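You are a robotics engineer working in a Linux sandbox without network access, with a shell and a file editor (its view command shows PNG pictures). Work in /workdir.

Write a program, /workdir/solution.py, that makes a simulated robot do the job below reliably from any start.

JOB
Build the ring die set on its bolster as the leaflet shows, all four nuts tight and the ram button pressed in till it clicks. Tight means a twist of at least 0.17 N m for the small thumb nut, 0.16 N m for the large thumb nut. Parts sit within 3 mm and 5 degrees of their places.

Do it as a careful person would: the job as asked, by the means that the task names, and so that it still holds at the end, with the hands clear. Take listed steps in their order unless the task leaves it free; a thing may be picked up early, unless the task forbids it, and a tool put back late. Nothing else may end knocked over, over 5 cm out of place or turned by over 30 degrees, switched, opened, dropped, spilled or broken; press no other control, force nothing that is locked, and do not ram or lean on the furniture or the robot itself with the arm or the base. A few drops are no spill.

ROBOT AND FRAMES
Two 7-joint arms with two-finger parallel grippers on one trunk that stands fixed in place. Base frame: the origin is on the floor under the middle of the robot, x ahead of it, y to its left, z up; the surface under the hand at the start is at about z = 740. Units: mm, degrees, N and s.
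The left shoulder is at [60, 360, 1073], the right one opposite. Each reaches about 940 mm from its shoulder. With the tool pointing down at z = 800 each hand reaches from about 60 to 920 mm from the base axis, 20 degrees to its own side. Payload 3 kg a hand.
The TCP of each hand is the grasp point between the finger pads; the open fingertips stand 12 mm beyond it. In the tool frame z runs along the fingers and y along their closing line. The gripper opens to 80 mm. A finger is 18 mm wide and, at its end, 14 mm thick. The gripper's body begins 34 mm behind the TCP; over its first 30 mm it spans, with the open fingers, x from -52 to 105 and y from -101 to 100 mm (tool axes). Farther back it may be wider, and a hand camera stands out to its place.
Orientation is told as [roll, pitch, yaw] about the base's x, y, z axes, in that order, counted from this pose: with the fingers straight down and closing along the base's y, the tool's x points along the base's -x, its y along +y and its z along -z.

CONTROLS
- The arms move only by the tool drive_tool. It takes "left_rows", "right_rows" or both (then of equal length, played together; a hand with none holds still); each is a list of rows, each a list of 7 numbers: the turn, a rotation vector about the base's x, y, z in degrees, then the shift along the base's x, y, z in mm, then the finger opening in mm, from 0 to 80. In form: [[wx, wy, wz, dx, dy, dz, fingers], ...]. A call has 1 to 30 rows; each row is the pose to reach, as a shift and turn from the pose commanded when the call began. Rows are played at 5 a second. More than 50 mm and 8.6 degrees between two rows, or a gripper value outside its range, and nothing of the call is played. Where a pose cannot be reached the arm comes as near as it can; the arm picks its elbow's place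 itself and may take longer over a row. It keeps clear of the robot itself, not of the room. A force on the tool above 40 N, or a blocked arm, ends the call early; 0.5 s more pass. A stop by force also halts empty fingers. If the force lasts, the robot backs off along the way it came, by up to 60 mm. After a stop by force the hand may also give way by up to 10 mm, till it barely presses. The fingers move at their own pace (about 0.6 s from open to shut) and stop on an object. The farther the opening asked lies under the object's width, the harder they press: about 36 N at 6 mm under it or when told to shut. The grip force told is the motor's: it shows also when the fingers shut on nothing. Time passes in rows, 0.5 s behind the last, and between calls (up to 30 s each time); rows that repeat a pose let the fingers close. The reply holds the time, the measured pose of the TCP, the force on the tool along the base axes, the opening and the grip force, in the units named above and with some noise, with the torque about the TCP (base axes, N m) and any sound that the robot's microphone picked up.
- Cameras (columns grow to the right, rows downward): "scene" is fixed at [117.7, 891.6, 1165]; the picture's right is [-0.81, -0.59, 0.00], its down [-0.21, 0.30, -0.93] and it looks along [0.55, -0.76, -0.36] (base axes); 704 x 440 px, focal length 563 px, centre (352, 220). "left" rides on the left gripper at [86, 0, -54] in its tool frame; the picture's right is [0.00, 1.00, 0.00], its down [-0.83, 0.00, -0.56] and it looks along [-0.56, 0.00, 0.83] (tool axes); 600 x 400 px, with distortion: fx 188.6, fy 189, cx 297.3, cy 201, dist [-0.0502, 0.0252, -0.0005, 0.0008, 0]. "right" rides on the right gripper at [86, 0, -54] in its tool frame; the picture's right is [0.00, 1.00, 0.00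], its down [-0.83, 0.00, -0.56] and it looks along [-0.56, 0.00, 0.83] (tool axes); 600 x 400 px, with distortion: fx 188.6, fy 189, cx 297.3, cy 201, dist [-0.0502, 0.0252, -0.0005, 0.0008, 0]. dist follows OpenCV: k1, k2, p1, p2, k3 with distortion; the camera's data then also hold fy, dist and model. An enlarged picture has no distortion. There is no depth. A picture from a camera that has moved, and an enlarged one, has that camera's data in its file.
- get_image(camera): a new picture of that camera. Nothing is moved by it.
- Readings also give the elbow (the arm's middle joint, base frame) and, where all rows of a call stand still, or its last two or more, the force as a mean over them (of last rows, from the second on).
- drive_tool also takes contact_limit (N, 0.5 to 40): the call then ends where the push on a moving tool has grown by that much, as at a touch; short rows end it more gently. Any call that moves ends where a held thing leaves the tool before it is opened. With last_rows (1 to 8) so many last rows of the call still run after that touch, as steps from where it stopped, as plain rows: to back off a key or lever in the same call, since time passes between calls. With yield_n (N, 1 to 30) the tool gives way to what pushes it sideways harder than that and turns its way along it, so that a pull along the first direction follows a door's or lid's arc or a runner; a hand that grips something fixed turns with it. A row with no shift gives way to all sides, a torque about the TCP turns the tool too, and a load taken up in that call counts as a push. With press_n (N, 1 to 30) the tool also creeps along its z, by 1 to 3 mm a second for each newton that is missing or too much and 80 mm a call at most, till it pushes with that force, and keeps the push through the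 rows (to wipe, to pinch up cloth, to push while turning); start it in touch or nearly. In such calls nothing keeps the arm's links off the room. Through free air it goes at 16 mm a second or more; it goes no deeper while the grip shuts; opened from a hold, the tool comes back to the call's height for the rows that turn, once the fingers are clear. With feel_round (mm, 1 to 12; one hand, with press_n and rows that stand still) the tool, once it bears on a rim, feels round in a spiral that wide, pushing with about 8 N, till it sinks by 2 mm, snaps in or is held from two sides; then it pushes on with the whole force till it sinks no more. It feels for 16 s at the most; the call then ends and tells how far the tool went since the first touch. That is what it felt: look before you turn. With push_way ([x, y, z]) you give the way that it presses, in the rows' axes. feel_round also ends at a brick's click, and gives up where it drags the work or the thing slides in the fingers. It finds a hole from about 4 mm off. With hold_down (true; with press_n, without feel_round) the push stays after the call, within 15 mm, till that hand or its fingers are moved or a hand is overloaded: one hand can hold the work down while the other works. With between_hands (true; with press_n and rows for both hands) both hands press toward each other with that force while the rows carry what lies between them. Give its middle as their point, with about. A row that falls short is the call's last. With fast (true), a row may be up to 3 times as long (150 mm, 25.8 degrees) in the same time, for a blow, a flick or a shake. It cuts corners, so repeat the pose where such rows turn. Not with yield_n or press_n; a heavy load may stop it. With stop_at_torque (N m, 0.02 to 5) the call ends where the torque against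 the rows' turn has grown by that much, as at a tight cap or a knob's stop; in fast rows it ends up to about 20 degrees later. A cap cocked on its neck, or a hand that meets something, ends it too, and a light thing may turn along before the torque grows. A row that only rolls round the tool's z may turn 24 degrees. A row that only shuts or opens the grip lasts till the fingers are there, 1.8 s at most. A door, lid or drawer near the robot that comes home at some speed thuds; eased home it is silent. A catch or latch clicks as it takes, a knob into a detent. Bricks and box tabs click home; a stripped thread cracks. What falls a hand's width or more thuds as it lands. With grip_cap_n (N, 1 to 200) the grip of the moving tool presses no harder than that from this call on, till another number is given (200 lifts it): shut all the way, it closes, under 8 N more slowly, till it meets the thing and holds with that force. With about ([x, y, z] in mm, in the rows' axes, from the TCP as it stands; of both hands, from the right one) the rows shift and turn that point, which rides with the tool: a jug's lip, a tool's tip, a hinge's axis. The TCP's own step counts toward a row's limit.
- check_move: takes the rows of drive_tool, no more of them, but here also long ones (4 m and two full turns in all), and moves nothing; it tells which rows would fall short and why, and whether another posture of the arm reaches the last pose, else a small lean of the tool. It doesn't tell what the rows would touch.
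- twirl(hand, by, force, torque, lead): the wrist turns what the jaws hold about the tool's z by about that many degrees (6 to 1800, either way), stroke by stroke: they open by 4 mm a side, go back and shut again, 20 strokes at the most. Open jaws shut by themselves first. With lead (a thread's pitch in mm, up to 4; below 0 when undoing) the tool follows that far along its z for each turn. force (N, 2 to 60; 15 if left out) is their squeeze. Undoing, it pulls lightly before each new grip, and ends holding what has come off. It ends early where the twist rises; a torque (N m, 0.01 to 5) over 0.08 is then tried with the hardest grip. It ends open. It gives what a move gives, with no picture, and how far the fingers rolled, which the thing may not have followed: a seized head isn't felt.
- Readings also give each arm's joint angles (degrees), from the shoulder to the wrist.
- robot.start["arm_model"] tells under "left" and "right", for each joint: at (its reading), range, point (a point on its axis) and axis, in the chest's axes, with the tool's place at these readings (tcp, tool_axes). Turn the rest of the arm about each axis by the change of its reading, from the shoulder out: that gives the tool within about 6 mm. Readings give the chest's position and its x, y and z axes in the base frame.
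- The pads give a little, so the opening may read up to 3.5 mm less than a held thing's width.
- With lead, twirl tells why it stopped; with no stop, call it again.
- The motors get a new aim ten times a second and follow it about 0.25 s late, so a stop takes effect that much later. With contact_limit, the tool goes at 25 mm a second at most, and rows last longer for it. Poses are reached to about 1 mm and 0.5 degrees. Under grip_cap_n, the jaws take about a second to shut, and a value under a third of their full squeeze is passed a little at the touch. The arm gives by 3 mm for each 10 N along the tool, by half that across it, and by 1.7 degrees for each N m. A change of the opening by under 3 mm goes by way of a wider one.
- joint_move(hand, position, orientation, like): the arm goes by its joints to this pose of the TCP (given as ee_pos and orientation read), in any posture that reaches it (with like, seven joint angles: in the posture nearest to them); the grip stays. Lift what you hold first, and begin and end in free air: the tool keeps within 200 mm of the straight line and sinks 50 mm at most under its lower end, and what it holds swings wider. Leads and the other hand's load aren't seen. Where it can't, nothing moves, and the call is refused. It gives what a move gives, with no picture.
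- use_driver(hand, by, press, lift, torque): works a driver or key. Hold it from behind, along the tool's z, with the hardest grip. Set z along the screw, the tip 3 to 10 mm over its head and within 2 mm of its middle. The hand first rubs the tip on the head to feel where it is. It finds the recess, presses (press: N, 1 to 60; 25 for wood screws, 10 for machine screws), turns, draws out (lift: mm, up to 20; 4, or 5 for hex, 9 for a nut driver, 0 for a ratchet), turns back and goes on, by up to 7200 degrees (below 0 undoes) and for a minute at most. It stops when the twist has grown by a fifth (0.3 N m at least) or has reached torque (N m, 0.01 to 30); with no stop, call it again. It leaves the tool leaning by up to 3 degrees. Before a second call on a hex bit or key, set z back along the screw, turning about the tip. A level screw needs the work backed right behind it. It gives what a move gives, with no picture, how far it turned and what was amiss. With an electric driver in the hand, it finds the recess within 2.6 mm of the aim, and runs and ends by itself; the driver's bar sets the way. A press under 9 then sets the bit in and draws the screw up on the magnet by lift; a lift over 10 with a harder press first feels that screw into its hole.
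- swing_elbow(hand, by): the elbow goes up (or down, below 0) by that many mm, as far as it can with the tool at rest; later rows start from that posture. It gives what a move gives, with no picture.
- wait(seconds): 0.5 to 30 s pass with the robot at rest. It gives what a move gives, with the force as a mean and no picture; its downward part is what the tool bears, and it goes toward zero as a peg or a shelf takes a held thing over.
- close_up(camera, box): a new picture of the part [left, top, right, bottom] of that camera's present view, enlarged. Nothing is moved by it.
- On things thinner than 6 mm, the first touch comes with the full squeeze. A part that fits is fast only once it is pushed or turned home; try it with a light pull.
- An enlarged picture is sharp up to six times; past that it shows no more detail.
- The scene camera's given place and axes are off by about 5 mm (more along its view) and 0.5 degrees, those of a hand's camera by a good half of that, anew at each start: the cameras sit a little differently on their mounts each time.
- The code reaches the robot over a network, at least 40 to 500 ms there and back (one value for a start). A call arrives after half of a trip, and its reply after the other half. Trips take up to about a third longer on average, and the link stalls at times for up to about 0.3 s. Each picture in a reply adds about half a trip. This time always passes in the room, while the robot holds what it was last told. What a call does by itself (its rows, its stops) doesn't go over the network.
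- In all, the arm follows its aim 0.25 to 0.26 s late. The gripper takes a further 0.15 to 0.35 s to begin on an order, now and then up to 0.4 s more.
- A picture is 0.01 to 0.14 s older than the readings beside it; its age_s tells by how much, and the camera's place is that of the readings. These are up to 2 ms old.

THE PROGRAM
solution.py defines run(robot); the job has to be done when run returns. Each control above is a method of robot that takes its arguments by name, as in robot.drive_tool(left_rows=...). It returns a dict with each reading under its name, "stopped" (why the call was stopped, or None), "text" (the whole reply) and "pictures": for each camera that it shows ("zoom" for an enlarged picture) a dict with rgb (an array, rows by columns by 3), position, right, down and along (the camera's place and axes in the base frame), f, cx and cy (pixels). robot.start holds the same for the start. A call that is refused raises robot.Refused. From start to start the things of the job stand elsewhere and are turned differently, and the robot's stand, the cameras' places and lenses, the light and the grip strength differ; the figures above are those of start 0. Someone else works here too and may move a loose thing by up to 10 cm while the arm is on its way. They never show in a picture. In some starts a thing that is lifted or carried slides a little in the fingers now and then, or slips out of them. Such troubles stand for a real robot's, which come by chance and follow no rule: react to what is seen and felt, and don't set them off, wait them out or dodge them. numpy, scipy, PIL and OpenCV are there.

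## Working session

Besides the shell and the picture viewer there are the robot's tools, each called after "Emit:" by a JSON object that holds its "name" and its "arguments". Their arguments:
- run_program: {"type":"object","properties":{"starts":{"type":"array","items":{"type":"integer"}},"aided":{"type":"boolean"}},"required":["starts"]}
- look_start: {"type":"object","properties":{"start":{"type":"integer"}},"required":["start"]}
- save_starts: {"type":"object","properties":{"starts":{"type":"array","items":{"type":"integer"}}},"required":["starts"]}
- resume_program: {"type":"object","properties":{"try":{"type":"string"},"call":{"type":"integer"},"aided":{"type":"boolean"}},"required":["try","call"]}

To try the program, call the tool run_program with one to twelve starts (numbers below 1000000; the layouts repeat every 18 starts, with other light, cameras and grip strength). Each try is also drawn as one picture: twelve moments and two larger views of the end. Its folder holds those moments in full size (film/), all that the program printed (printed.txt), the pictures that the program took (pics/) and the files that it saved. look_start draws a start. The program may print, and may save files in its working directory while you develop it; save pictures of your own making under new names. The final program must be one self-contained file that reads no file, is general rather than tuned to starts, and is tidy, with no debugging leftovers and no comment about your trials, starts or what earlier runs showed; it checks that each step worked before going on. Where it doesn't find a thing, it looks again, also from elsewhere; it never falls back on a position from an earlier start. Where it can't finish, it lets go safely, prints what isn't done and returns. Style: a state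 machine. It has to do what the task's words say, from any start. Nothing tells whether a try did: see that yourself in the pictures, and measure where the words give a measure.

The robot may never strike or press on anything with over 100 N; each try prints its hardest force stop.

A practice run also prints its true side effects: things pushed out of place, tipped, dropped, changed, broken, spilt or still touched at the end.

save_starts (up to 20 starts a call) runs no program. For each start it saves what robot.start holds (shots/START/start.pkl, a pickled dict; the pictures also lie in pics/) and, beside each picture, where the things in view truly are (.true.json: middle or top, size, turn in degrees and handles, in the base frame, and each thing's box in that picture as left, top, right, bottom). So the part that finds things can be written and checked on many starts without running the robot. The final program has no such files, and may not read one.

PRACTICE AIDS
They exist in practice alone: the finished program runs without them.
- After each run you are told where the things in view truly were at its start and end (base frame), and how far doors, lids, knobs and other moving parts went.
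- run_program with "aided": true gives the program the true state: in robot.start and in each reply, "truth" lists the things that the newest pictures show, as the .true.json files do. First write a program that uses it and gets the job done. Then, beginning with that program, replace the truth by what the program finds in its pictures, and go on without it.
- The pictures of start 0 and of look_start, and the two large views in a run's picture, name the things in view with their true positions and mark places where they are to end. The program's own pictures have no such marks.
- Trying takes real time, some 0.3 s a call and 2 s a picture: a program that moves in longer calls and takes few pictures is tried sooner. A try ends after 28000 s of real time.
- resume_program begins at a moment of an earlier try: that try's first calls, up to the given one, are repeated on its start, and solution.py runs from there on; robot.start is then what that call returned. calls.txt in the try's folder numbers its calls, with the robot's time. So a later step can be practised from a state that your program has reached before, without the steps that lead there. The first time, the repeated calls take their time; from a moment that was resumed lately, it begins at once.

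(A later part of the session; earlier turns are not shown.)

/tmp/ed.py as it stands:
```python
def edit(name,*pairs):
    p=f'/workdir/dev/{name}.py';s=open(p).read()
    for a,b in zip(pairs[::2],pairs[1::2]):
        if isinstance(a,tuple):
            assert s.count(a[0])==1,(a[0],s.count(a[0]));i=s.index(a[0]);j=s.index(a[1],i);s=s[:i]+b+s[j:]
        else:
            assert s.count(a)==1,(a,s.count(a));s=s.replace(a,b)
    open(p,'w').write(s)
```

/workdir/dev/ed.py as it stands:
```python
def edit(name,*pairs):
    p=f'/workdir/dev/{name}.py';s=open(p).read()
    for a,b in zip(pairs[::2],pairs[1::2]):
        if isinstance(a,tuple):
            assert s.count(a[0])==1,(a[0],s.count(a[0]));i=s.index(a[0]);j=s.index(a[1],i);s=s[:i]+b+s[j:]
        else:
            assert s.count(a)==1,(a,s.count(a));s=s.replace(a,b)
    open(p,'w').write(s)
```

```bash
cd /workdir/dev; cat > /tmp/a.py <<'E'
from ed import edit
edit('g_plan','''        ways = [*itertools.product((0, 180), range(-48, 49, 8))] + [(90, 0), (270, 0)] * (abs(part.pose.tilt - 90) < 10)
''','''        ways = list(itertools.product((0, 180), range(-48, 49, 8)))
        if abs(part.pose.tilt - 90) < 10:
            ways += [(90, 0), (270, 0)]
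''')
E
./r /tmp/a.py; grep -n "find_in_hand" -A3 h_job.py | head; (timeout 550 ./r t7.py 1 70 > /tmp/o1 2>&1 & timeout 550 ./r t7.py 2 70 > /tmp/o2 2>&1; wait); cat /tmp/o1 /tmp/o2
```

```text
177:        return find_in_hand(view, self.kind.shape, expected, self.things(but=self.part))
178-
179-    # ---- planning
180-
2 FAIL L 0 guide bush rel [-50.8  41.2  33.8] floor 20 tilt 107 head -90 2s
3 FAIL L 7 pressure pad rel [-11.3 -27.5  25. ] floor 20 tilt 0 head 58 30s
6 FAIL L 13 large thumb nut rel [ 58.  -37.3  35.4] floor 20 tilt 90 head 69 4s
10 FAIL L 5 pressure pad rel [43.  99.2 16.9] floor 0 tilt 90 head -98 4s
13 FAIL L 10 small thumb nut rel [-30.1 -28.3  31.6] floor 20 tilt 50 head -17 4s
15 FAIL L 17 small thumb nut rel [-89.2 -34.3  11.6] floor 0 tilt 50 head 69 2s
21 FAIL L 0 guide bush rel [28.9 43.1 30.3] floor 20 tilt 180 head 117 19s
26 FAIL L 8 pressure pad rel [-50.9  43.4  36.9] floor 20 tilt 90 head 180 5s
33 FAIL L 7 clamp strap rel [ -64.9 -148.3    4. ] floor 0 tilt 0 head -98 9s
[slide left 0 [ -45. -180.    0.] ] 36 slide L 11 clamp strap rel [  74.4 -176.6    4. ] floor 0 tilt 0 head -103 5s
43 FAIL L 2 ring die rel [-36.9 -37.6  30.1] floor 20 tilt 180 head 157 31s
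48 FAIL L 14 lower punch rel [   5.9 -200.2   13.7] floor 0 tilt 99 head 13 6s
49 FAIL L 13 top plate rel [-35.4  82.   25. ] floor 20 tilt 0 head -126 10s
53 FAIL L 9 clamp strap rel [47.5 46.8 24. ] floor 20 tilt 0 head -59 11s
54 FAIL L 0 small thumb nut rel [ 26.2 -44.3  26. ] floor 20 tilt 180 head 29 14s
57 FAIL L 14 small thumb nut rel [-13.3 -30.9  32. ] floor 20 tilt 90 head -171 3s
59 FAIL L 4 large thumb nut rel [-36.7 -35.1  35.4] floor 20 tilt 90 head 106 3s
62 FAIL L 8 guide bush rel [-27.1 -37.1  30.3] floor 20 tilt 180 head -25 17s
67 FAIL L 15 top plate rel [59.9 60.6 25. ] floor 20 tilt 0 head -71 12s
69 FAIL L 3 clamp strap rel [44.1 57.1 24. ] floor 20 tilt 0 head -50 10s
Counter({'grasp': 50, 'FAIL': 19, 'slide': 1}) 491.1880073547363
5 FAIL L 16 pressure pad rel [154.3  18.1  16.9] floor 0 tilt 90 head 147 2s
16 FAIL L 7 pressure pad rel [ 48.9 -15.5  36.9] floor 20 tilt 90 head 93 5s
24 FAIL L 3 small thumb nut rel [-82.3 -20.6   6. ] floor 0 tilt 180 head 84 28s
27 FAIL L 15 ram button rel [ 46.9 -31.8  27.3] floor 20 tilt 180 head -23 34s
42 FAIL L 17 large thumb nut rel [-29.  103.7  15.4] floor 0 tilt 90 head -163 5s
46 FAIL L 5 small thumb nut rel [-10.   40.3  31.6] floor 20 tilt 50 head 53 4s
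53 FAIL L 12 upper punch rel [-82.2 -58.9  13.7] floor 0 tilt 180 head -164 6s
57 FAIL L 8 ram button rel [ 55.5 -28.2  27.3] floor 20 tilt 180 head 5 24s
59 FAIL L 13 large thumb nut rel [ 44.3 -81.7  29.1] floor 20 tilt 0 head -10 17s
61 FAIL L 14 lower punch rel [46.4 51.4 33.7] floor 20 tilt 99 head 155 2s
68 FAIL L 16 pressure pad rel [  57.8 -108.9   16.9] floor 0 tilt 90 head -131 4s
Counter({'grasp': 59, 'FAIL': 11}) 474.2201108932495
```

```bash
cd /workdir; ls; ls dev; cat dev/build.sh; wc -l dev/*.py
```

```text
__pycache__
dev
lay.py
mont.py
pics
runs
shots
solution.py
start0
a_head.py
b_shape.py
bol.pkl
build.sh
c_vision.py
cal0.pkl
d_arm.py
e_parts.py
ed.py
f_find.py
g_plan.py
h_job.py
kv.py
lay0.pkl
lay1.pkl
lay10.pkl
lay11.pkl
lay12.pkl
lay13.pkl
lay14.pkl
lay15.pkl
lay16.pkl
lay17.pkl
lay2.pkl
lay3.pkl
lay4.pkl
lay5.pkl
lay6.pkl
lay7.pkl
lay8.pkl
lay9.pkl
layout0.pkl
layout1.pkl
layout10.pkl
layout11.pkl
layout12.pkl
layout13.pkl
layout14.pkl
layout15.pkl
layout16.pkl
layout17.pkl
layout2.pkl
layout3.pkl
layout4.pkl
layout5.pkl
layout6.pkl
layout7.pkl
layout8.pkl
layout9.pkl
lib.py
m1.py
m2.py
m3.py
m4.py
m5.py
meas.py
old
r
sol_013.txt
t1.py
t2.py
t3.py
t4.py
t5.py
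t6.py
t7.py
t_bol.py
tri.py
x_collect.py
z_dev.py
cd /workdir/dev; cat a_head.py b_shape.py c_vision.py d_arm.py e_parts.py f_find.py g_plan.py h_job.py z_dev.py $1 > ../solution.py; python3 -m py_compile ../solution.py
    87 dev/a_head.py
   148 dev/b_shape.py
   209 dev/c_vision.py
   204 dev/d_arm.py
    77 dev/e_parts.py
     8 dev/ed.py
   185 dev/f_find.py
   232 dev/g_plan.py
   618 dev/h_job.py
    13 dev/kv.py
    31 dev/lib.py
    16 dev/m1.py
    28 dev/m2.py
    39 dev/m3.py
    37 dev/m4.py
    20 dev/m5.py
    82 dev/meas.py
    14 dev/t1.py
    14 dev/t2.py
    25 dev/t3.py
    16 dev/t4.py
    12 dev/t5.py
    72 dev/t6.py
    25 dev/t7.py
    29 dev/t_bol.py
    20 dev/tri.py
    34 dev/x_collect.py
    26 dev/z_dev.py
  2321 total
```

```bash
cd /workdir/dev; cat a_head.py b_shape.py
```

```text
"""Builds the ring die set on its bolster, in the order of the leaflet.

Lengths are in mm, angles in degrees, places in the robot's base frame.  Heights
called "level" count from the bench top.
"""
import heapq
import itertools
from collections import Counter, deque
from contextlib import suppress
from dataclasses import dataclass, replace
from enum import Enum, auto
from functools import cached_property

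import cv2
import numpy as np
from scipy import fft, ndimage
from scipy.spatial.transform import Rotation

BENCH = 740.0
WORK_AREA = (260, -680), (1060, 780)
X, Y, UP = np.eye(3)


def turn(vector):
    """Rotation matrix of a rotation vector in degrees."""
    return Rotation.from_rotvec(np.asarray(vector, float), degrees=True).as_matrix()


def turn_vector(matrix):
    return Rotation.from_matrix(matrix).as_rotvec(degrees=True)


def unit(vector):
    return vector / max(np.linalg.norm(vector), 1e-9)


def heading(vector):
    return np.degrees(np.arctan2(vector[1], vector[0]))


def angle_between(a, b):
    return np.degrees(np.arccos(np.clip(unit(a) @ unit(b), -1, 1)))


class Pose:
    """A rigid placement: axes R (as columns) and origin p."""

    def __init__(self, p=(0, 0, 0), R=np.eye(3)):
        self.p, self.R = np.array(p, float), np.array(R, float)

    def __call__(self, points):
        return np.asarray(points, float) @ self.R.T + self.p

    def __matmul__(self, other):
        return Pose(self(other.p), self.R @ other.R)

    def inverse(self):
        return Pose(-self.R.T @ self.p, self.R.T)

    def shifted(self, shift):
        return Pose(self.p + shift, self.R)

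    def turned(self, vector, about):
        R = turn(vector)
        return Pose(about + R @ (self.p - about), R @ self.R)

    @property
    def axis(self):
        return self.R[:, 2]

    @property
    def tilt(self):
        return angle_between(self.axis, UP)

    @property
    def level(self):
        return self.p[2] - BENCH


def turn_between(pose, other):
    return np.linalg.norm(turn_vector(pose.R @ other.R.T))


def standing(x, y, level=0.0, yaw=0.0):
    return Pose((x, y, BENCH + level), turn(UP * yaw))


# ---------------------------------------------------------------- shapes

class Shape:
    """Upright cylinders (x, y, r, z0, z1), boxes (x, y, hx, hy, z0, z1) and rims of holes (x, y, r, z)."""

    def __init__(self, cylinders=(), boxes=(), rims=()):
        self.cylinders, self.boxes, self.rims = list(cylinders), list(boxes), list(rims)
        blocks = np.array([(x, y, r, r, z0, z1) for x, y, r, z0, z1 in self.cylinders] + self.boxes, float)
        self.bounds = np.array([np.c_[blocks[:, :2] - blocks[:, 2:4], blocks[:, 4]].min(0),
                                np.c_[blocks[:, :2] + blocks[:, 2:4], blocks[:, 5]].max(0)])
        self.height = self.bounds[1, 2]
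        self.radius = max([np.hypot(x, y) + r for x, y, r, *_ in self.cylinders]
                          + [np.hypot(abs(x) + hx, abs(y) + hy) for x, y, hx, hy, *_ in self.boxes])

    def sharp_edges(self, spacing):
        """Points and tangents of the edges that do not depend on the viewpoint."""
        circles = self.rims + [(x, y, r, z) for x, y, r, *ends in self.cylinders for z in ends]
        pieces = [circle_points(*c, spacing) for c in circles]
        for x, y, hx, hy, *ends in self.boxes:
            corners = [(x + hx, y + hy), (x - hx, y + hy), (x - hx, y - hy), (x + hx, y - hy)]
            pieces += [line_points((*corners[i - 1], z), (*corners[i], z), spacing)
                       for i in range(4) for z in ends]
        return [np.vstack(column) for column in zip(*pieces)]

    def edges(self, eye, spacing):
        """Points and tangents of all edges and outlines that can be seen from eye."""
        pieces = [self.sharp_edges(spacing)]
        for x, y, r, z0, z1 in self.cylinders:
            offset = eye[:2] - (x, y)
            if np.linalg.norm(offset) > r:
                spread = np.arccos(r / np.linalg.norm(offset))
                for a in np.radians(heading(offset)) + np.array([spread, -spread]):
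                    foot = (x + r * np.cos(a), y + r * np.sin(a))
                    pieces.append(line_points((*foot, z0), (*foot, z1), spacing))
        points, tangents = (np.vstack(column) for column in zip(*pieces))
        seen = ~self.hides(eye, points)
        return points[seen], tangents[seen]

    def hides(self, eye, points, grow=-0.15):
        """Which of the points lie behind this shape as seen from eye."""
        ray = eye - points
        ray[np.abs(ray) < 1e-9] = 1e-9

        def slab(axis, low, high):
            a, b = ((bound - points[:, axis]) / ray[:, axis] for bound in (low - grow, high + grow))
            return np.minimum(a, b), np.maximum(a, b)

        def crosses(*spans):
            enter, leave = zip(*spans)
            return np.maximum(np.max(enter, 0), 0) < np.minimum(np.min(leave, 0), 1)

        hidden = np.zeros(len(points), bool)
        for x, y, r, z0, z1 in self.cylinders:
            q = points[:, :2] - (x, y)
            a, b = (ray[:, :2] ** 2).sum(1), (q * ray[:, :2]).sum(1)
            root = np.sqrt(np.maximum(b * b - a * ((q * q).sum(1) - (r + grow) ** 2), 0))
            hidden |= crosses(((-b - root) / a, (-b + root) / a), slab(2, z0, z1))
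        for x, y, hx, hy, z0, z1 in self.boxes:
            hidden |= crosses(slab(0, x - hx, x + hx), slab(1, y - hy, y + hy), slab(2, z0, z1))
        return hidden

    def surface(self, spacing):
        """Points spread over the outside of the shape, its edges and corners included."""
        def steps(low, high):
            return np.linspace(low, high, int(np.ceil((high - low) / spacing)) + 1)

        pieces = []
        for x, y, r, z0, z1 in self.cylinders:
            rings = [(r, z) for z in steps(z0, z1)] + [(q, z) for q in steps(0, r)[:-1] for z in (z0, z1)]
            pieces += [circle_points(x, y, *ring, spacing)[0] for ring in rings]
        for x, y, hx, hy, z0, z1 in self.boxes:
            block = np.stack(np.meshgrid(steps(x - hx, x + hx), steps(y - hy, y + hy), steps(z0, z1)), -1)
            shell = np.ones(block.shape[:3], bool)
            shell[1:-1, 1:-1, 1:-1] = False
            pieces.append(block[shell])
        points = np.vstack(pieces)
        outside = self.distance(points) > -0.01
        for x, y, r, _ in self.rims:
            outside &= np.hypot(points[:, 0] - x, points[:, 1] - y) >= r
        return points[outside]

    @cached_property
    def skin(self):
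        return self.surface(4)

    @cached_property
    def core(self):
        """Points well inside the material."""
        across = np.arange(-self.radius, self.radius, max(2, self.radius / 15))
        points = np.stack(np.meshgrid(across, across, np.arange(2, self.height + 2, 2.5)), -1).reshape(-1, 3)
        inside = self.distance(points) < -1.5
        for x, y, r, _ in self.rims:
            inside &= np.hypot(points[:, 0] - x, points[:, 1] - y) > r + 1
        return points[inside]

    @cached_property
    def middle(self):
        """The centre of mass."""
        if self.boxes:
            return UP * self.boxes[0][5] / 2
        bore = self.rims[0][2] if self.rims else 0
        _, _, r, z0, z1 = np.transpose(self.cylinders)
        return UP * np.average((z0 + z1) / 2, weights=(r ** 2 - bore ** 2) * (z1 - z0))

    @cached_property
    def settles(self):
        """For each whole degree of tilt, the tilt at which the shape comes to rest when it is let go."""
        if self.boxes:
            return np.where(np.arange(181) < 90, 0, 180)
        tilts = np.radians(np.arange(181))
        heights = np.max([r * np.sin(tilts) + (self.middle[2] - z) * np.cos(tilts)
                          for _, _, r, *ends in self.cylinders for z in ends], axis=0)
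        downhill = np.array([max(0, t - 1) + np.argmin(heights[max(0, t - 1):t + 2]) for t in range(181)])
        for _ in range(8):
            downhill = downhill[downhill]
        return downhill

    def grounded(self, axes):
        """The pose with these axes in which the shape touches the bench with its middle over the origin."""
        return Pose(np.r_[-(axes @ self.middle)[:2], BENCH - (self.skin @ axes[2]).min()], axes)

    def distance(self, points):
        """Distance of each point from the shape, below zero inside."""
        nearest = np.full(len(points), np.inf)
        px, py, pz = points.T
        gaps = [(np.hypot(px - x, py - y) - r, np.maximum(z0 - pz, pz - z1))
                for x, y, r, z0, z1 in self.cylinders]
        gaps += [(np.abs(px - x) - hx, np.abs(py - y) - hy, np.maximum(z0 - pz, pz - z1))
                 for x, y, hx, hy, z0, z1 in self.boxes]
        for gap in map(np.array, gaps):
            outside = np.sqrt((np.maximum(gap, 0) ** 2).sum(0))
            nearest = np.minimum(nearest, outside + np.minimum(gap.max(0), 0))
        return nearest


def circle_points(x, y, r, z, spacing):
    a = np.linspace(0, 2 * np.pi, max(12, int(2 * np.pi * r / spacing)), endpoint=False)
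    return (np.c_[x + r * np.cos(a), y + r * np.sin(a), np.full(len(a), z)],
            np.c_[-np.sin(a), np.cos(a), np.zeros(len(a))])


def line_points(start, end, spacing):
    start, end = np.array(start, float), np.array(end, float)
    count = max(1, int(np.linalg.norm(end - start) / spacing))
    share = (np.arange(count)[:, None] + 0.5) / count
    return start + share * (end - start), np.tile(unit(end - start), (count, 1))
```

```bash
cd /workdir/dev; cat c_vision.py d_arm.py
```

```text
# ---------------------------------------------------------------- seeing

FAINT_EDGE = 4.0
EDGE_DOUBT = 0.25
INDEPENDENT_EDGES = 12


class View:
    """An enlarged picture from a hand's camera."""

    def __init__(self, picture, arm):
        self.arm = arm
        self.rgb = picture["rgb"]
        self.focal = picture["f"]
        self.centre = np.array([picture["cx"], picture["cy"]]) - 0.5
        self.reported, self.reading = camera_pose(picture), arm.pose
        self.fingers = Thing(finger_shape(arm.gap), self.tool)
        smooth = cv2.GaussianBlur(self.rgb.astype(np.float32), (0, 0), 0.8)
        self.tones = 100 * np.log(smooth + 40)

    @property
    def camera(self):
        return self.reported.shifted(-self.arm.camera_bias) @ self.arm.mount_error

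    @property
    def tool(self):
        return self.reported.shifted(-self.arm.camera_bias) @ self.arm.mount.inverse()

    def project(self, points):
        local = self.camera.inverse()(points)
        return local[..., :2] / np.maximum(local[..., 2:], 1.0) * self.focal + self.centre

    def inside(self, pixels, margin=3):
        return ((pixels > margin) & (pixels < np.array(self.rgb.shape[1::-1]) - 1 - margin)).all(-1)

    def sample(self, image, pixels):
        pixels = pixels.astype(np.float32)
        return cv2.remap(image, pixels[..., 0], pixels[..., 1], cv2.INTER_LINEAR,
                         borderMode=cv2.BORDER_REPLICATE)

    def plan(self, grid, level):
        """The picture laid out on a level plane, and the mask of what it covers."""
        camera = self.camera
        lens = np.array([[self.focal, 0, self.centre[0]], [0, self.focal, self.centre[1]], [0, 0, 1]])
        cell_to_ray = np.c_[X * grid.step, Y * grid.step, np.r_[grid.low, BENCH + level] - camera.p]
        warp = dict(M=lens @ camera.R.T @ cell_to_ray, dsize=grid.size,
                    flags=cv2.INTER_LINEAR | cv2.WARP_INVERSE_MAP)
        blur = 0.45 * grid.step * self.focal / (camera.p[2] - BENCH - level)
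        tones = cv2.GaussianBlur(self.tones, (0, 0), blur) if blur > 0.9 else self.tones
        covered = cv2.warpPerspective(np.ones(tones.shape[:2], np.uint8), **warp)
        return (cv2.warpPerspective(tones, borderMode=cv2.BORDER_REPLICATE, **warp),
                cv2.erode(covered, np.ones((5, 5), np.uint8)).astype(np.float32))


class Grid:
    """A rectangle of the bench, cut into square cells; keeps the edge maps made for it."""

    def __init__(self, views, low, high, step):
        self.views, self.low, self.step = views, np.array(low, float), step
        self.size = tuple(fft.next_fast_len(int(n)) for n in (np.array(high) - low) / step)
        self.spectra = {}

    def edge_spectrum(self, level):
        """Spectrum of the edges on a level plane: strength 0..1, phase twice their direction."""
        if level not in self.spectra:
            total, count = 0, 0.5
            for view in self.views:
                tones, covered = view.plan(self, level)
                gx, gy = (cv2.Sobel(tones, -1, *order, scale=1 / 8) for order in ((1, 0), (0, 1)))
                xx, yy, xy = (np.einsum("ijk,ijk->ij", a, b) for a, b in ((gx, gx), (gy, gy), (gx, gy)))
                total = total + covered * (xx - yy + 2j * xy) / (xx + yy + FAINT_EDGE ** 2)
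                count = count + covered
            self.spectra[level] = fft.fft2((total / count).astype(np.complex64))
        return self.spectra[level]

    def match(self, outline, yaw):
        """For each cell, how well the edges agree with a level outline standing there."""
        points, tangents = (v @ turn(UP * yaw).T for v in outline)
        phase = (tangents[:, 1] - 1j * tangents[:, 0]) ** 2
        cells = np.round(points[:, :2] / self.step).astype(int) % self.size
        spectrum = 0
        for level in np.unique(points[:, 2]):
            here = points[:, 2] == level
            stamp = np.zeros(self.size[::-1], np.complex64)
            np.add.at(stamp, (cells[here, 1], cells[here, 0]), phase[here])
            spectrum = spectrum + self.edge_spectrum(level) * np.conj(fft.fft2(stamp))
        return fft.ifft2(spectrum).real / len(points)

    def best_places(self, shape, count, rest=standing(0, 0), yaws=None):
        """The likeliest poses of a shape: its pose at rest, turned about the upright and shifted."""
        lying = 1 < rest.tilt < 179
        if yaws is None:
            yaws = np.arange(0, 180, 3.0) if shape.boxes else np.arange(0, 360, 10.0) if lying else [0.0]
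        points, tangents = shape.edges(rest.inverse()(1e5 * UP), self.step / 2)
        points, tangents = rest(points) - BENCH * UP, tangents @ rest.R.T
        on_top = ~shape.hides(rest.inverse()(1e5 * UP), rest.inverse()(points + (BENCH + 0.5) * UP), grow=0.1)
        if lying:
            points[:, 2] = 4 * np.round(points[:, 2] / 4)
            on_top = np.abs(tangents[:, 2]) < 0.7
        outline = points[on_top].round(2), tangents[on_top]
        best, best_yaw = np.full(self.size[::-1], -np.inf), np.zeros(self.size[::-1])
        for yaw in yaws:
            score = self.match(outline, yaw)
            best_yaw[score > best] = yaw
            best = np.maximum(best, score)
        apart = int(max(12, shape.radius / 2) / self.step) | 1
        rows, columns = np.nonzero(best == ndimage.maximum_filter(best, apart))
        order = np.argsort(-best[rows, columns])[:count]
        return [Pose((*(self.low + self.step * np.array([c, r])), 0), turn(UP * best_yaw[r, c])) @ rest
                for r, c in zip(rows[order], columns[order])]


class EdgeMatch:
    """The edges of a posed shape, matched to those in one view within reach (mm)."""

    def __init__(self, view, shape, pose, reach, screens=()):
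        camera = view.camera
        scale = view.focal / np.linalg.norm(pose.p - camera.p)
        points, tangents = shape.edges(pose.inverse()(camera.p), np.clip(2.5 / scale, 0.8, 3.0))
        points, tangents = pose(points), tangents @ pose.R.T
        pixels = view.project(points)
        usable = view.inside(pixels)
        for screen in (view.fingers, *screens):
            usable &= ~screen.hides(camera.p, points)
        self.share = usable.mean() if len(usable) else 0.0
        points, tangents, pixels = points[usable], tangents[usable], pixels[usable]
        self.count = len(points)
        self.offset, self.weight, self.support = np.zeros(0), np.zeros(0), 0.0
        self.by_pose = self.by_camera = np.zeros((0, 6))
        if not self.count:
            return
        along = view.project(points + 0.1 * tangents) - pixels
        normal = np.c_[-along[:, 1], along[:, 0]] / np.maximum(np.hypot(*along.T), 1e-9)[:, None]
        span = max(1.5, reach * scale)
        self.offset, strength = self.nearest_edges(view, pixels, normal, span)
        self.weight = strength / (1 + (self.offset / max(0.6, span / 3)) ** 2)
        self.weight *= INDEPENDENT_EDGES * self.share / self.count / max(0.55, EDGE_DOUBT * scale) ** 2
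        self.support = float(np.mean(strength * (np.abs(self.offset) < max(1.0, 0.6 * scale))))
        local = camera.inverse()(points)
        slope = np.c_[normal, -(normal * local[:, :2]).sum(1) / local[:, 2]] * view.focal / local[:, 2:]
        in_base = slope @ camera.R.T
        self.by_pose = np.c_[in_base, np.radians(np.cross(points - pose.p, in_base))]
        self.by_camera = -np.c_[slope, np.radians(np.cross(local, slope))]

    @staticmethod
    def nearest_edges(view, pixels, normal, span):
        """Offset (pixels, along the normal) and strength (0..1) of the best edge near each pixel."""
        steps = np.arange(-np.ceil(span) - 1, np.ceil(span) + 1.1, 0.5)
        line = pixels[:, None] + normal[:, None] * steps[:, None]
        side = np.c_[normal[:, 1], -normal[:, 0]][:, None]
        left, middle, right = (view.sample(view.tones, line + k * side) for k in (-1, 0, 1))
        profile = (left + middle + right) / 3
        across = np.linalg.norm(profile[:, 2:] - profile[:, :-2], axis=2)
        lengthwise = np.linalg.norm(right - left, axis=2)[:, 2:-2] / 2
        before, here, after = across[:, :-2], across[:, 1:-1], across[:, 2:]
        steps = steps[2:-2]
        strength = ((here >= before) & (here > after)) * here ** 2 / (
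            here ** 2 + FAINT_EDGE ** 2 + 4 * lengthwise ** 2)
        pick = np.arange(len(pixels)), np.argmax(strength * here ** 0.25 * np.exp(-(steps / span) ** 2), 1)
        bend = np.minimum(before[pick] - 2 * here[pick] + after[pick], -1e-6)
        return steps[pick[1]] + np.clip(0.25 * (before[pick] - after[pick]) / bend, -0.5, 0.5), strength[pick]


def solve_weighted(slopes, offsets, weights, moved, spread):
    """One least-squares step that also pulls what has moved so far back, by its expected spread."""
    pull = 1 / np.asarray(spread, float) ** 2
    weighted = slopes * weights[:, None]
    return np.linalg.solve(weighted.T @ slopes + np.diag(pull), weighted.T @ offsets - pull * moved)


def fit(views, shape, pose, spread, screens=(), reaches=(3, 2, 1.5, 1, 0.7, 0.7)):
    """Fits a shape to the views.  Spread: how freely it may shift and turn along the base's axes.

    Returns its pose and the share of its edges that the views bear out.
    """
    moved, support = np.zeros(6), 0.0
    for reach in reaches:
        matches = [m for m in (EdgeMatch(v, shape, pose, reach, screens) for v in views) if m.share > 0.3]
        if not matches:
            return pose, 0.0
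        support = np.average([m.support for m in matches], weights=[m.share for m in matches])
        step = solve_weighted(np.vstack([m.by_pose for m in matches]), np.hstack([m.offset for m in matches]),
                              np.hstack([m.weight for m in matches]), moved, np.maximum(spread, 1e-4))
        moved += step
        pose = pose.turned(step[3:], pose.p).shifted(step[:3])
    return pose, support


def calibrate(views, shape, pose):
    """Finds how each camera really sits on its hand, from views of one shape.  Returns the shape's pose."""
    arms = list(dict.fromkeys(view.arm for view in views))
    for arm in arms:
        own = [view for view in views if view.arm is arm]
        slopes = np.vstack([np.c_[np.eye(3), view.reading.R] for view in own])
        offsets = np.hstack([view.reported.p - view.reading(arm.mount.p) for view in own])
        found = solve_weighted(slopes, offsets, np.full(len(offsets), 25.0), np.zeros(6), [0.6] * 6)
        arm.camera_bias, arm.mount = found[:3], arm.mount.shifted(found[3:])
    moved = np.zeros(6 + 6 * len(arms))
    spread = [9, 9, 0.3, 0.01, 0.01, 5] + [3, 3, 3, 0.3, 0.3, 0.3] * len(arms)
    for reach in np.geomspace(9, 0.7, 16):
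        matches = [(view.arm, EdgeMatch(view, shape, pose, reach)) for view in views]
        slopes = [np.hstack([m.by_pose] + [m.by_camera * (arm is other) for other in arms]) for arm, m in matches]
        step = solve_weighted(np.vstack(slopes), np.hstack([m.offset for _, m in matches]),
                              np.hstack([m.weight for _, m in matches]), moved, spread)
        moved += step
        pose = pose.turned(step[3:6], pose.p).shifted(step[:3])
        for arm, change in zip(arms, step[6:].reshape(-1, 6)):
            arm.mount_error = arm.mount_error @ Pose(change[:3], turn(change[3:]))
    return standing(*pose.p[:2], yaw=heading(pose.R[:, 0]))


# ---------------------------------------------------------------- the arms

FINGERS_DOWN = np.diag([-1.0, 1.0, -1.0])
WIDE_OPEN = 80.0
SHUT = 0.0
SURVEY_LEVEL = 326.0


class Trouble(Exception):
    """The job cannot go on."""


class Slipped(Exception):
    """What a hand held has left its fingers."""


class FellShort(Exception):
    """A hand did not get to the pose given as the argument."""


def tool_pose(place, yaw=0.0, lean=(0, 0, 0)):
    """Pose of a tool that is turned by yaw and then leant by a rotation vector."""
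    return Pose(place, turn(lean) @ turn(UP * yaw) @ FINGERS_DOWN)


def leant_tool(yaw, lean):
    """A tool at the origin that leans about its closing line; forward, which lifts the camera, is positive."""
    return tool_pose((0, 0, 0), yaw, turn(UP * yaw) @ Y * -lean)


def lean_of(tool):
    return unit(np.cross(-UP, tool.axis)) * angle_between(-UP, tool.axis)


def camera_pose(picture):
    axes = np.c_[picture["right"], picture["down"], picture["along"]]
    return Pose(picture["position"], Rotation.from_matrix(axes).as_matrix())


def row_poses(start, goal):
    """The poses that lead from start to goal in steps that each fit into one row."""
    swing, shift = turn_vector(goal.R @ start.R.T), goal.p - start.p
    rolls = np.linalg.norm(np.cross(swing, start.axis)) < 0.01 and np.linalg.norm(shift) < 0.01
    count = int(max(np.linalg.norm(shift) / 49, np.linalg.norm(swing) / (23 if rolls else 8.4))) + 1
    return [start.turned(swing * n / count, start.p).shifted(shift * n / count) for n in range(1, count + 1)]


class Arm:
    """One arm with its gripper and camera.  Pose is where the tool reads to be, aim where it was sent."""

    def __init__(self, robot, side):
        self.robot, self.side = robot, side
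        self.sign = 1 if side == "left" else -1
        self.shoulder = np.add(robot.start["chest position"], robot.start["arm_model"][side]["point"][0])
        self.home = tool_pose((420, 480 * self.sign, BENCH + SURVEY_LEVEL))
        self.heard = ""
        self.note(robot.start)
        self.aim, self.doubt, self.opening = self.pose, 1.0, WIDE_OPEN
        self.lens = robot.start["pictures"][side]
        self.mount = self.pose.inverse() @ camera_pose(self.lens)
        self.camera_bias, self.mount_error = np.zeros(3), Pose()

    def note(self, reply):
        read = {key[len(self.side) + 1:]: value for key, value in reply.items() if key.startswith(self.side)}
        axes = Rotation.from_euler("xyz", read["orientation"], degrees=True).as_matrix()
        self.pose = Pose(read["ee_pos"], axes @ FINGERS_DOWN)
        self.force = np.array(read.get("mean force", read["ft_force"]))
        self.twist = read["moment"][2]
        self.gap = read["finger_gap"]
        self.heard += str(reply.get("heard", ""))
        self.joints = np.array(read["joint angles"])  #D
        self.reply = reply  #D
        noted(self, reply)  #D

    # ---- reach

    def bearing(self, place):
        return heading(place - self.shoulder)

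    def wrist_turn(self, tool):
        """How far the last joint stands from the middle of its range."""
        yaw = heading((turn(-lean_of(tool)) @ tool.R @ FINGERS_DOWN)[:, 0])
        return (yaw - self.bearing(tool.p) + 45 * self.sign + 180) % 360 - 180

    def yaw(self, tool):
        return self.wrist_turn(tool) + self.bearing(tool.p) - 45 * self.sign

    def wrist(self, tool):
        flange = tool.p - 207 * tool.axis
        outward = flange - self.shoulder
        return flange - 88 * unit(outward - (outward @ tool.axis) * tool.axis)

    def stretch(self, tool):
        return np.linalg.norm(self.wrist(tool) - self.shoulder)

    def reaches(self, tool):
        return self.sign * tool.p[1] > -270 and 250 < self.stretch(tool) < 718 and abs(self.wrist_turn(tool)) < 142

    def confirms(self, tool):
        """Whether the robot agrees that a leaning or far pose can be reached from above."""
        if tool.tilt > 172 and self.stretch(tool) < 700:
            return True
        poses = self.line(self.aim, tool.shifted(45 * UP))[-29:] + [tool]
        text = self.robot.check_move(**{self.side + "_rows": [self.row(pose, self.opening) for pose in poses]})["text"]
        if "every row" not in text: log("unconfirmed", self.side, tool.p, "yaw", self.yaw(tool), "lean", lean_of(tool), len(poses), self.joints, text[:250])  #D
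        return "every row is in reach" in text or "the other arm" in text

    def is_at(self, tool, within):
        return np.linalg.norm(self.pose.p - tool.p) < within and turn_between(self.pose, tool) < within

    # ---- moving

    def line(self, start, goal, step=45.0):
        """Poses that lead straight from start to goal, easing in and out."""
        first, last = (np.r_[t.p, self.yaw(t), lean_of(t)] for t in (start, goal))
        change = last - first
        rows = max(np.linalg.norm(change[:3]) / step, (abs(change[3]) + np.linalg.norm(change[4:])) / 8, 1)
        paces = np.ones(int(np.ceil(rows)) + (rows > 2))
        paces[[0, -1]] = 0.5
        between = first + np.outer(np.cumsum(paces) / paces.sum(), change)
        return [tool_pose(q[:3], q[3], q[4:]) for q in between]

    def route(self, *goals, step=45.0):
        return [pose for start, goal in zip((self.aim, *goals), goals) for pose in self.line(start, goal, step)]

    def row(self, pose, opening):
        return [float(v) for v in (*turn_vector(pose.R @ self.aim.R.T), *(pose.p - self.aim.p), opening)]

    def drive(self, poses, openings=None, **options):
        """Plays poses and finger openings as rows.  Returns why it was stopped, or None."""
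        openings = np.broadcast_to(self.opening if openings is None else openings, len(poses))
        todo = list(zip(poses, np.minimum(openings, WIDE_OPEN)))
        while todo:
            rows, last = [], self.aim
            while todo and len(rows) < 30 and np.linalg.norm(rows[-1][:3] if rows else 0) < 150:
                pose, self.opening = todo[0]
                steps = row_poses(last, pose)
                if len(steps) == 1:
                    del todo[0]
                last = steps[0]
                rows.append(self.row(last, self.opening))
            reply = self.robot.drive_tool(**{self.side + "_rows": rows}, **options)
            self.note(reply)
            if reply["stopped"]:
                self.lose_track()
                if "left the tool" in reply["stopped"]:
                    raise Slipped
                return reply["stopped"]
            self.aim = last
            self.keep_track()
        return None

    def lose_track(self):
        self.aim, self.doubt = self.pose, 2.0

    def keep_track(self):
        """The readings scatter about the commanded pose; in free air they refine what is known of it."""
        miss = self.pose.p - self.aim.p
        if np.linalg.norm(self.force[:2]) > 4 or not -9 < self.force[2] < 4:
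            return
        if np.linalg.norm(miss) > 5:
            self.lose_track()
            return
        share = self.doubt / (self.doubt + 1)
        self.aim = self.aim.turned(share * turn_vector(self.pose.R @ self.aim.R.T), self.aim.p).shifted(share * miss)
        self.doubt = self.doubt * (1 - share) + 0.005

    def go(self, *goals, opening=None, step=45.0, **options):
        return self.drive(self.route(*goals, step=step) + [goals[-1]], opening, **options)

    def rise(self, height, step=20.0):
        return self.go(self.aim.shifted(height * UP), step=step)

    def set_fingers(self, opening):
        self.drive([self.aim] * 3, opening)

    def press(self, force, rows=3, **options):
        """Pushes along the fingers, where the tool stands."""
        self.drive([self.aim] * rows, press_n=force, **options)
        self.lose_track()

    # ---- looking

    def picture(self, box):
        reply = self.robot.close_up(camera=self.side, box=[int(round(v)) for v in box])
        return View(reply["pictures"]["zoom"], self)

    def look(self, points):
        """An enlarged picture that takes in the points."""
        local = (self.pose @ self.mount).inverse()(points)
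        ray = local[:, :2] / np.maximum(local[:, 2:], 20)
        ray *= 1 + self.lens["dist"][0] * np.minimum((ray ** 2).sum(1, keepdims=True), 1) / 2
        pixels = ray * self.lens["f"] + (self.lens["cx"], self.lens["cy"])
        whole = np.array(self.lens["rgb"].shape[1::-1])
        half = whole * np.clip(np.max((np.ptp(pixels, axis=0) + 12) / whole), 1 / 6, 1) / 2
        middle = np.clip((pixels.min(0) + pixels.max(0)) / 2, half, whole - half)
        return self.picture([*(middle - half), *(middle + half)])

    def facing(self, target, distance, yaw, lean):
        """Tool pose whose camera sees the target from that distance."""
        tool = leant_tool(yaw, lean)
        return tool.shifted(target - (tool @ self.mount)(distance * unit(np.array([0, -0.15, 1]))))
```

```bash
cd /workdir/dev; cat e_parts.py f_find.py
```

```text
# ---------------------------------------------------------------- the die set

def turned_part(*steps, bore=0.0):
    """A round part of (radius, top) steps from the foot up."""
    feet = [0.0] + [top for _, top in steps]
    return Shape([(0, 0, r, foot, top) for (r, top), foot in zip(steps, feet)],
                 rims=[(0, 0, bore, z) for z in (0, feet[-1]) if bore])


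def plate(length, width, height, *holes):
    """A flat part with (place, radius) holes along its length."""
    return Shape(boxes=[(0, 0, length / 2, width / 2, 0, height)],
                 rims=[(x, 0, r, height) for x, r in holes])


CENTRE = [(0, 0)]
STUDS = [(46, 0), (-46, 0)]
POSTS = [(0, 58), (0, -58)]
BOLSTER_PLATE = (0, 0, 68, 85, 0, 20)
BOLSTER = Shape(
    [(*at, *size) for at in POSTS for size in ((8, 20, 121), (3.85, 121, 141.5))]
    + [(*at, *size) for at in STUDS for size in ((8.8, 20, 38), (2.8, 38, 61))],
    [BOLSTER_PLATE, (0, 96, 12, 11, 0, 8), (0, -96, 12, 11, 0, 8)], [(0, 0, 11.6, 20)])
LEAFLET = Shape(boxes=[(150, 0, 150, 210, -1, 0)])
LEAFLET_STAND = Pose((0, 0, 5.5), turn(-60.5 * Y))
LEAFLET_FOOT = Shape(boxes=[(90, 0, 90, 210, 0, 6)])


@dataclass(eq=False)
class Kind:
    """A kind of part, with the way it is held and where it goes."""
    name: str
    shape: Shape
    colour: str
    seats: list = ()            # places on the bolster
    level: float = 0.0          # of its foot when it sits there
    entry: float = 0.0          # level of the top of what it goes onto
    grip_floor: float = 0.0     # height over its foot down to which the fingers reach
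    grip_shift: float = 0.0     # of the grasp point toward the camera's side
    yaw: float = 0.0
    pitch: float = 0.0          # of its thread

    @cached_property
    def reversible(self):
        return len(self.shape.cylinders) < 2

    @cached_property
    def rests(self):
        """The poses in which it can rest on the bench, the upright one first."""
        return [self.shape.grounded(turn(Y * tilt)) for tilt in np.unique(self.shape.settles)
                if tilt < 180 or not self.reversible]


ROD = Kind("core rod", turned_part((11.2, 7.6), (5, 79)), "steel", CENTRE, 13, 20, 48)
PAD = Kind("pressure pad", turned_part((16.9, 10), bore=6.9), "green", CENTRE, 20, 93, 2.5)
LOWER_PUNCH = Kind("lower punch", turned_part((15, 8), (7.9, 50), bore=5.7), "steel", CENTRE, 30, 93, 34)
STRAP = Kind("clamp strap", plate(120, 34, 8, (-46, 4.2), (0, 9), (46, 4.2)), "black", CENTRE, 38, 93, 2, -36)
SMALL_NUT = Kind("small thumb nut", turned_part((7.4, 5.5), (12, 15.2), bore=3.4), "white", STUDS, 46, 61, 6,
                 pitch=1.0)
SPRING = Kind("die spring", turned_part((14, 42), bore=9.7), "red", POSTS, 20, 141.5, 30)
BUSH = Kind("guide bush", turned_part((14.8, 5), (11.3, 16.6), bore=8.7), "brass", POSTS, 62, 141.5, 7.5)
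DIE_PLATE = Kind("die plate", plate(152, 54, 12, (-58, 12.2), (0, 17.7), (58, 12.2)), "steel",
                 CENTRE, 67, 141.5, 2.5, 6, 90)
RING_DIE = Kind("ring die", turned_part((16.8, 12), (20.9, 23.7), bore=9.7), "black", CENTRE, 67, 93, 14.5)
COLLAR = Kind("stop collar", turned_part((15, 35), bore=9.7), "black", POSTS, 78.7, 141.5, 22)
TOP_PLATE = Kind("top plate", plate(152, 44, 10, (-58, 8.7), (0, 8.7), (58, 8.7)), "blue",
                 CENTRE, 113.6, 141.5, 2.5, 0, 90)
LARGE_NUT = Kind("large thumb nut", turned_part((9.8, 5.5), (15.4, 15.2), bore=4.5), "brass", POSTS, 123.6, 141.5, 6,
                 pitch=1.25)
UPPER_PUNCH = Kind("upper punch", turned_part((8, 37), (14, 49), bore=6.4), "steel", CENTRE, 86.6, 124, 39)
BUTTON = Kind("ram button", turned_part((6, 8.4), (12.6, 20.2)), "black", CENTRE, 127.2, 136, 11)
HOLDER = Kind("holder", plate(120, 48, 28.4, (-34, 8.7), (34, 8.7)), "steel")
SOCKETS = [Pose((x, 0, 20)) for x in (-34, 34)]
LEAFLET_ORDER = [ROD, PAD, LOWER_PUNCH, STRAP, SMALL_NUT, SPRING, BUSH, DIE_PLATE, RING_DIE, COLLAR,
                 TOP_PLATE, LARGE_NUT, UPPER_PUNCH, BUTTON]


# ---------------------------------------------------------------- finding things

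# How freely a fit may shift and turn a thing.
ON_BENCH = [6, 6, 0, 0, 0, 8]
ON_PIN = [0.3, 0.3, 3, 0.3, 0.3, 0.5]
IN_FINGERS = [0.3, 0.3, 3, 1.5, 1.5, 0.3]
# Red less green, blue less green and brightness, each against the bench top around the part.
COLOURS = {"steel": (-15, 18, 0), "black": (-17, 22, -50), "white": (-16, 19, 43), "green": (-67, -13, 5),
           "red": (43, 13, -56), "brass": (3, -24, -30), "blue": (-52, 58, -15)}
# Scores from which a thing counts as seen, and as seen for sure.
SEEN, SURE = 0.33, 0.45


@dataclass(eq=False)
class Thing:
    """A part where it was last seen, or something else that is in the way."""
    shape: Shape
    pose: Pose
    kind: Kind = None
    score: float = 1.0
    views: list = ()    # from nearby, if it had to be searched for

    @property
    def middle(self):
        return self.pose(self.shape.middle)

    @property
    def top(self):
        return self.bounds()[1][2] - BENCH

    @property
    def lying(self):
        return 1 < self.pose.tilt < 179

    @property
    def tall(self):
        return self.top > 55

    def distance(self, points):
        return self.shape.distance(self.pose.inverse()(points))

    def bounds(self):
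        corners = self.pose(list(itertools.product(*self.shape.bounds.T)))
        return corners.min(0), corners.max(0)

    def hides(self, eye, points):
        back = self.pose.inverse()
        return self.shape.hides(back(eye), back(points), grow=0.6)

    def overlaps(self, other):
        if {self.kind, other.kind} == {HOLDER, BUTTON}:
            return False
        return (np.linalg.norm(self.pose.p - other.pose.p) < self.shape.radius + other.shape.radius + 80
                and min(b.distance(a.pose(a.shape.core)).min(initial=9)
                        for a, b in ((self, other), (other, self))) < 0)

    def reversed(self):
        """The same part in the same place with its other end up."""
        return replace(self, pose=self.pose @ Pose(UP * self.shape.height, turn(180 * X)))


def off_colour(views, thing, colour):
    """How far a thing's colour is from the one named; up to 1 is a match."""
    core = thing.pose(thing.shape.core)
    around = circle_points(*thing.middle[:2], thing.shape.radius + 25, BENCH, 6)[0]
    samples = []
    for view in views:
        patches = [pixels[view.inside(pixels)] for pixels in (view.project(core), view.project(around))]
        if len(patches[0]) > 0.6 * len(core) and len(patches[1]) > 4:
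            own, bench = (np.median(view.sample(view.tones, pixels[None])[0], 0) for pixels in patches)
            red, green, blue = own - bench
            samples.append((red - green, blue - green, green))
    if not samples:
        return 1.0
    return np.linalg.norm((np.median(samples, 0) - COLOURS[colour]) / (16, 16, 50))


def showing(views, point, screens=()):
    return [view for view in views if view.inside(view.project(point), -15)
            and not any(screen.hides(view.camera.p, point[None])[0] for screen in screens)]


def screening(things, part):
    """Those of the things that are tall or near enough to hide some of the part."""
    return [thing for thing in things if thing.distance(part.middle[None])[0] < thing.top + part.shape.radius]


def rate(views, guess, others):
    """The guessed part as it best fits the views nearby, with a score for its edges and its colour."""
    screens = screening(others, guess)
    views = showing(views, guess.middle + 8 * UP, screens)
    pose, support = fit(views, guess.shape, guess.pose, ON_BENCH, screens, reaches=(4, 2.5, 1.5, 1))
    seen = replace(guess, pose=pose)
    seen.score = support - 0.25 * max(0.0, off_colour(views, seen, guess.kind.colour) - 1)
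    return seen


def has_gone(views, part, others):
    """Whether the views show the part's place without the part."""
    return bool(showing(views, part.middle, screening(others, part))) and rate(views, part, others).score < 0.25


def find_on_pin(views, kind, seat, others):
    """The part at whatever height it is best seen between its seat and the top of its pin."""
    screens = screening(others, Thing(kind.shape, seat))
    rises = np.arange(0, kind.entry + 2 - kind.level, 2.5)
    fits = [fit(views, kind.shape, seat.shifted(rise * UP), ON_PIN, screens, (2, 1.5, 1, 0.7)) for rise in rises]
    pose, support = max(fits, key=lambda result: result[1] + 0.05 * (result[0].level < kind.level + 2))
    return Thing(kind.shape, pose, kind, support)


def find_in_hand(view, shape, hold, screens):
    """A held part's pose in the tool's frame, also if it has slid or swung far, or None."""
    def tried(drop, swing):
        guess = view.tool @ hold.turned(swing * Y, np.zeros(3)).shifted(drop * UP)
        return fit([view], shape, guess, IN_FINGERS, screens, reaches=(4, 3, 2, 1, 0.7, 0.7))

    pose, support = tried(0, 0)
    if 0 < support < 0.6:
        far = max(itertools.starmap(tried, itertools.product(range(0, 25, 4), (0, -6, 6, -14, 14, -24, 24))),
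                  key=lambda result: result[1])
        if far[1] > max(SURE, support + 0.12):
            pose, support = far
    log("in hand", support, (view.tool.inverse() @ pose).p - hold.p, turn_between(pose, view.tool @ hold))  #D
    return view.tool.inverse() @ pose if support > SEEN else None


def floors(grid, known):
    """(level, thing) of the flat tops within the grid on which a fallen part may lie."""
    high = grid.low + grid.step * np.array(grid.size)
    return [(round(thing.pose.level + thing.shape.boxes[0][5]), thing) for thing in known
            if thing.shape.boxes and thing.pose.tilt < 5
            and (thing.bounds()[0][:2] < high).all() and (thing.bounds()[1][:2] > grid.low).all()]


def guesses(grid, kind, known, count, fallen):
    """Likely poses of a kind of part: upright on the bench or, if it may have fallen, any way up on anything."""
    tops = [(0, None)] + (floors(grid, known) if fallen and kind is not HOLDER else [])
    for rest, (level, floor) in itertools.product(kind.rests if fallen else kind.rests[:1], tops):
        things = (Thing(kind.shape, pose, kind) for pose in grid.best_places(kind.shape, 100, rest.shifted(level * UP)))
        free = (thing for thing in things if not any(thing.overlaps(other) for other in known)
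                and (floor is None or floor.distance(np.array([[*thing.middle[:2], BENCH + level - 1]]))[0] < 0)
                and showing(grid.views, thing.middle))
        yield from itertools.islice(free, count if floor is None else 1)


def find_parts(grid, wanted, known, fallen):
    """The best matches for the wanted kinds (a Counter), clear of the known things."""
    sightings = [rate(grid.views, guess, known)
                 for kind, count in wanted.items() for guess in guesses(grid, kind, known, 5 + count, fallen)]
    holders = sorted((thing for thing in known + sightings if thing.kind is HOLDER), key=lambda thing: -thing.score)
    if wanted[BUTTON] and holders:
        sightings += [rate(grid.views, Thing(BUTTON.shape, holders[0].pose @ socket, BUTTON), known)
                      for socket in SOCKETS]
    found = []
    for sighting in sorted(sightings, key=lambda thing: -thing.score):
        lacking = wanted[sighting.kind] > sum(thing.kind is sighting.kind for thing in found)
        if lacking and sighting.score > SEEN and not any(sighting.overlaps(thing) for thing in found):
            found.append(sighting)
    return found


def find_bolster(views):
    """Its pose and how well it is borne out.  Each camera is taken alone, as they do not agree yet."""
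    results = []
    for arm in dict.fromkeys(view.arm for view in views):
        own = [view for view in views if view.arm is arm]
        for guess in Grid(own, *WORK_AREA, 4).best_places(Shape(boxes=[BOLSTER_PLATE]), 8):
            pose, support = fit(showing(own, guess.p), BOLSTER, guess, ON_BENCH, reaches=(8, 6, 4, 3, 2))
            results.append((pose, support - 0.25 * max(0.0, off_colour(own, Thing(BOLSTER, pose), "black") - 1)))
    pose, support = max(results, key=lambda result: result[1])
    return standing(*pose.p[:2], yaw=(heading(pose.R[:, 0]) + 90) % 180 - 90), support


def find_leaflet(views, bolster):
    """The card's pose and how well it is borne out."""
    x, _, top = LEAFLET_STAND((300, 0, 0))
    rails = Shape(boxes=[(0, 0, 0.5, 210, 0, LEAFLET_STAND.p[2]), (x, 0, 0.5, 210, top - 1, top)])
    grid = Grid(views, bolster.p[:2] + (60, -500), bolster.p[:2] + (560, 500), 3)
    return max((fit(views, LEAFLET, guess @ LEAFLET_STAND, [9, 30, 1, 0, 0.5, 5],
                    reaches=(30, 20, 12, 8, 5, 3, 2))
                for guess in grid.best_places(rails, 10, yaws=np.arange(-30, 31, 1.0))),
               key=lambda result: result[1])
```

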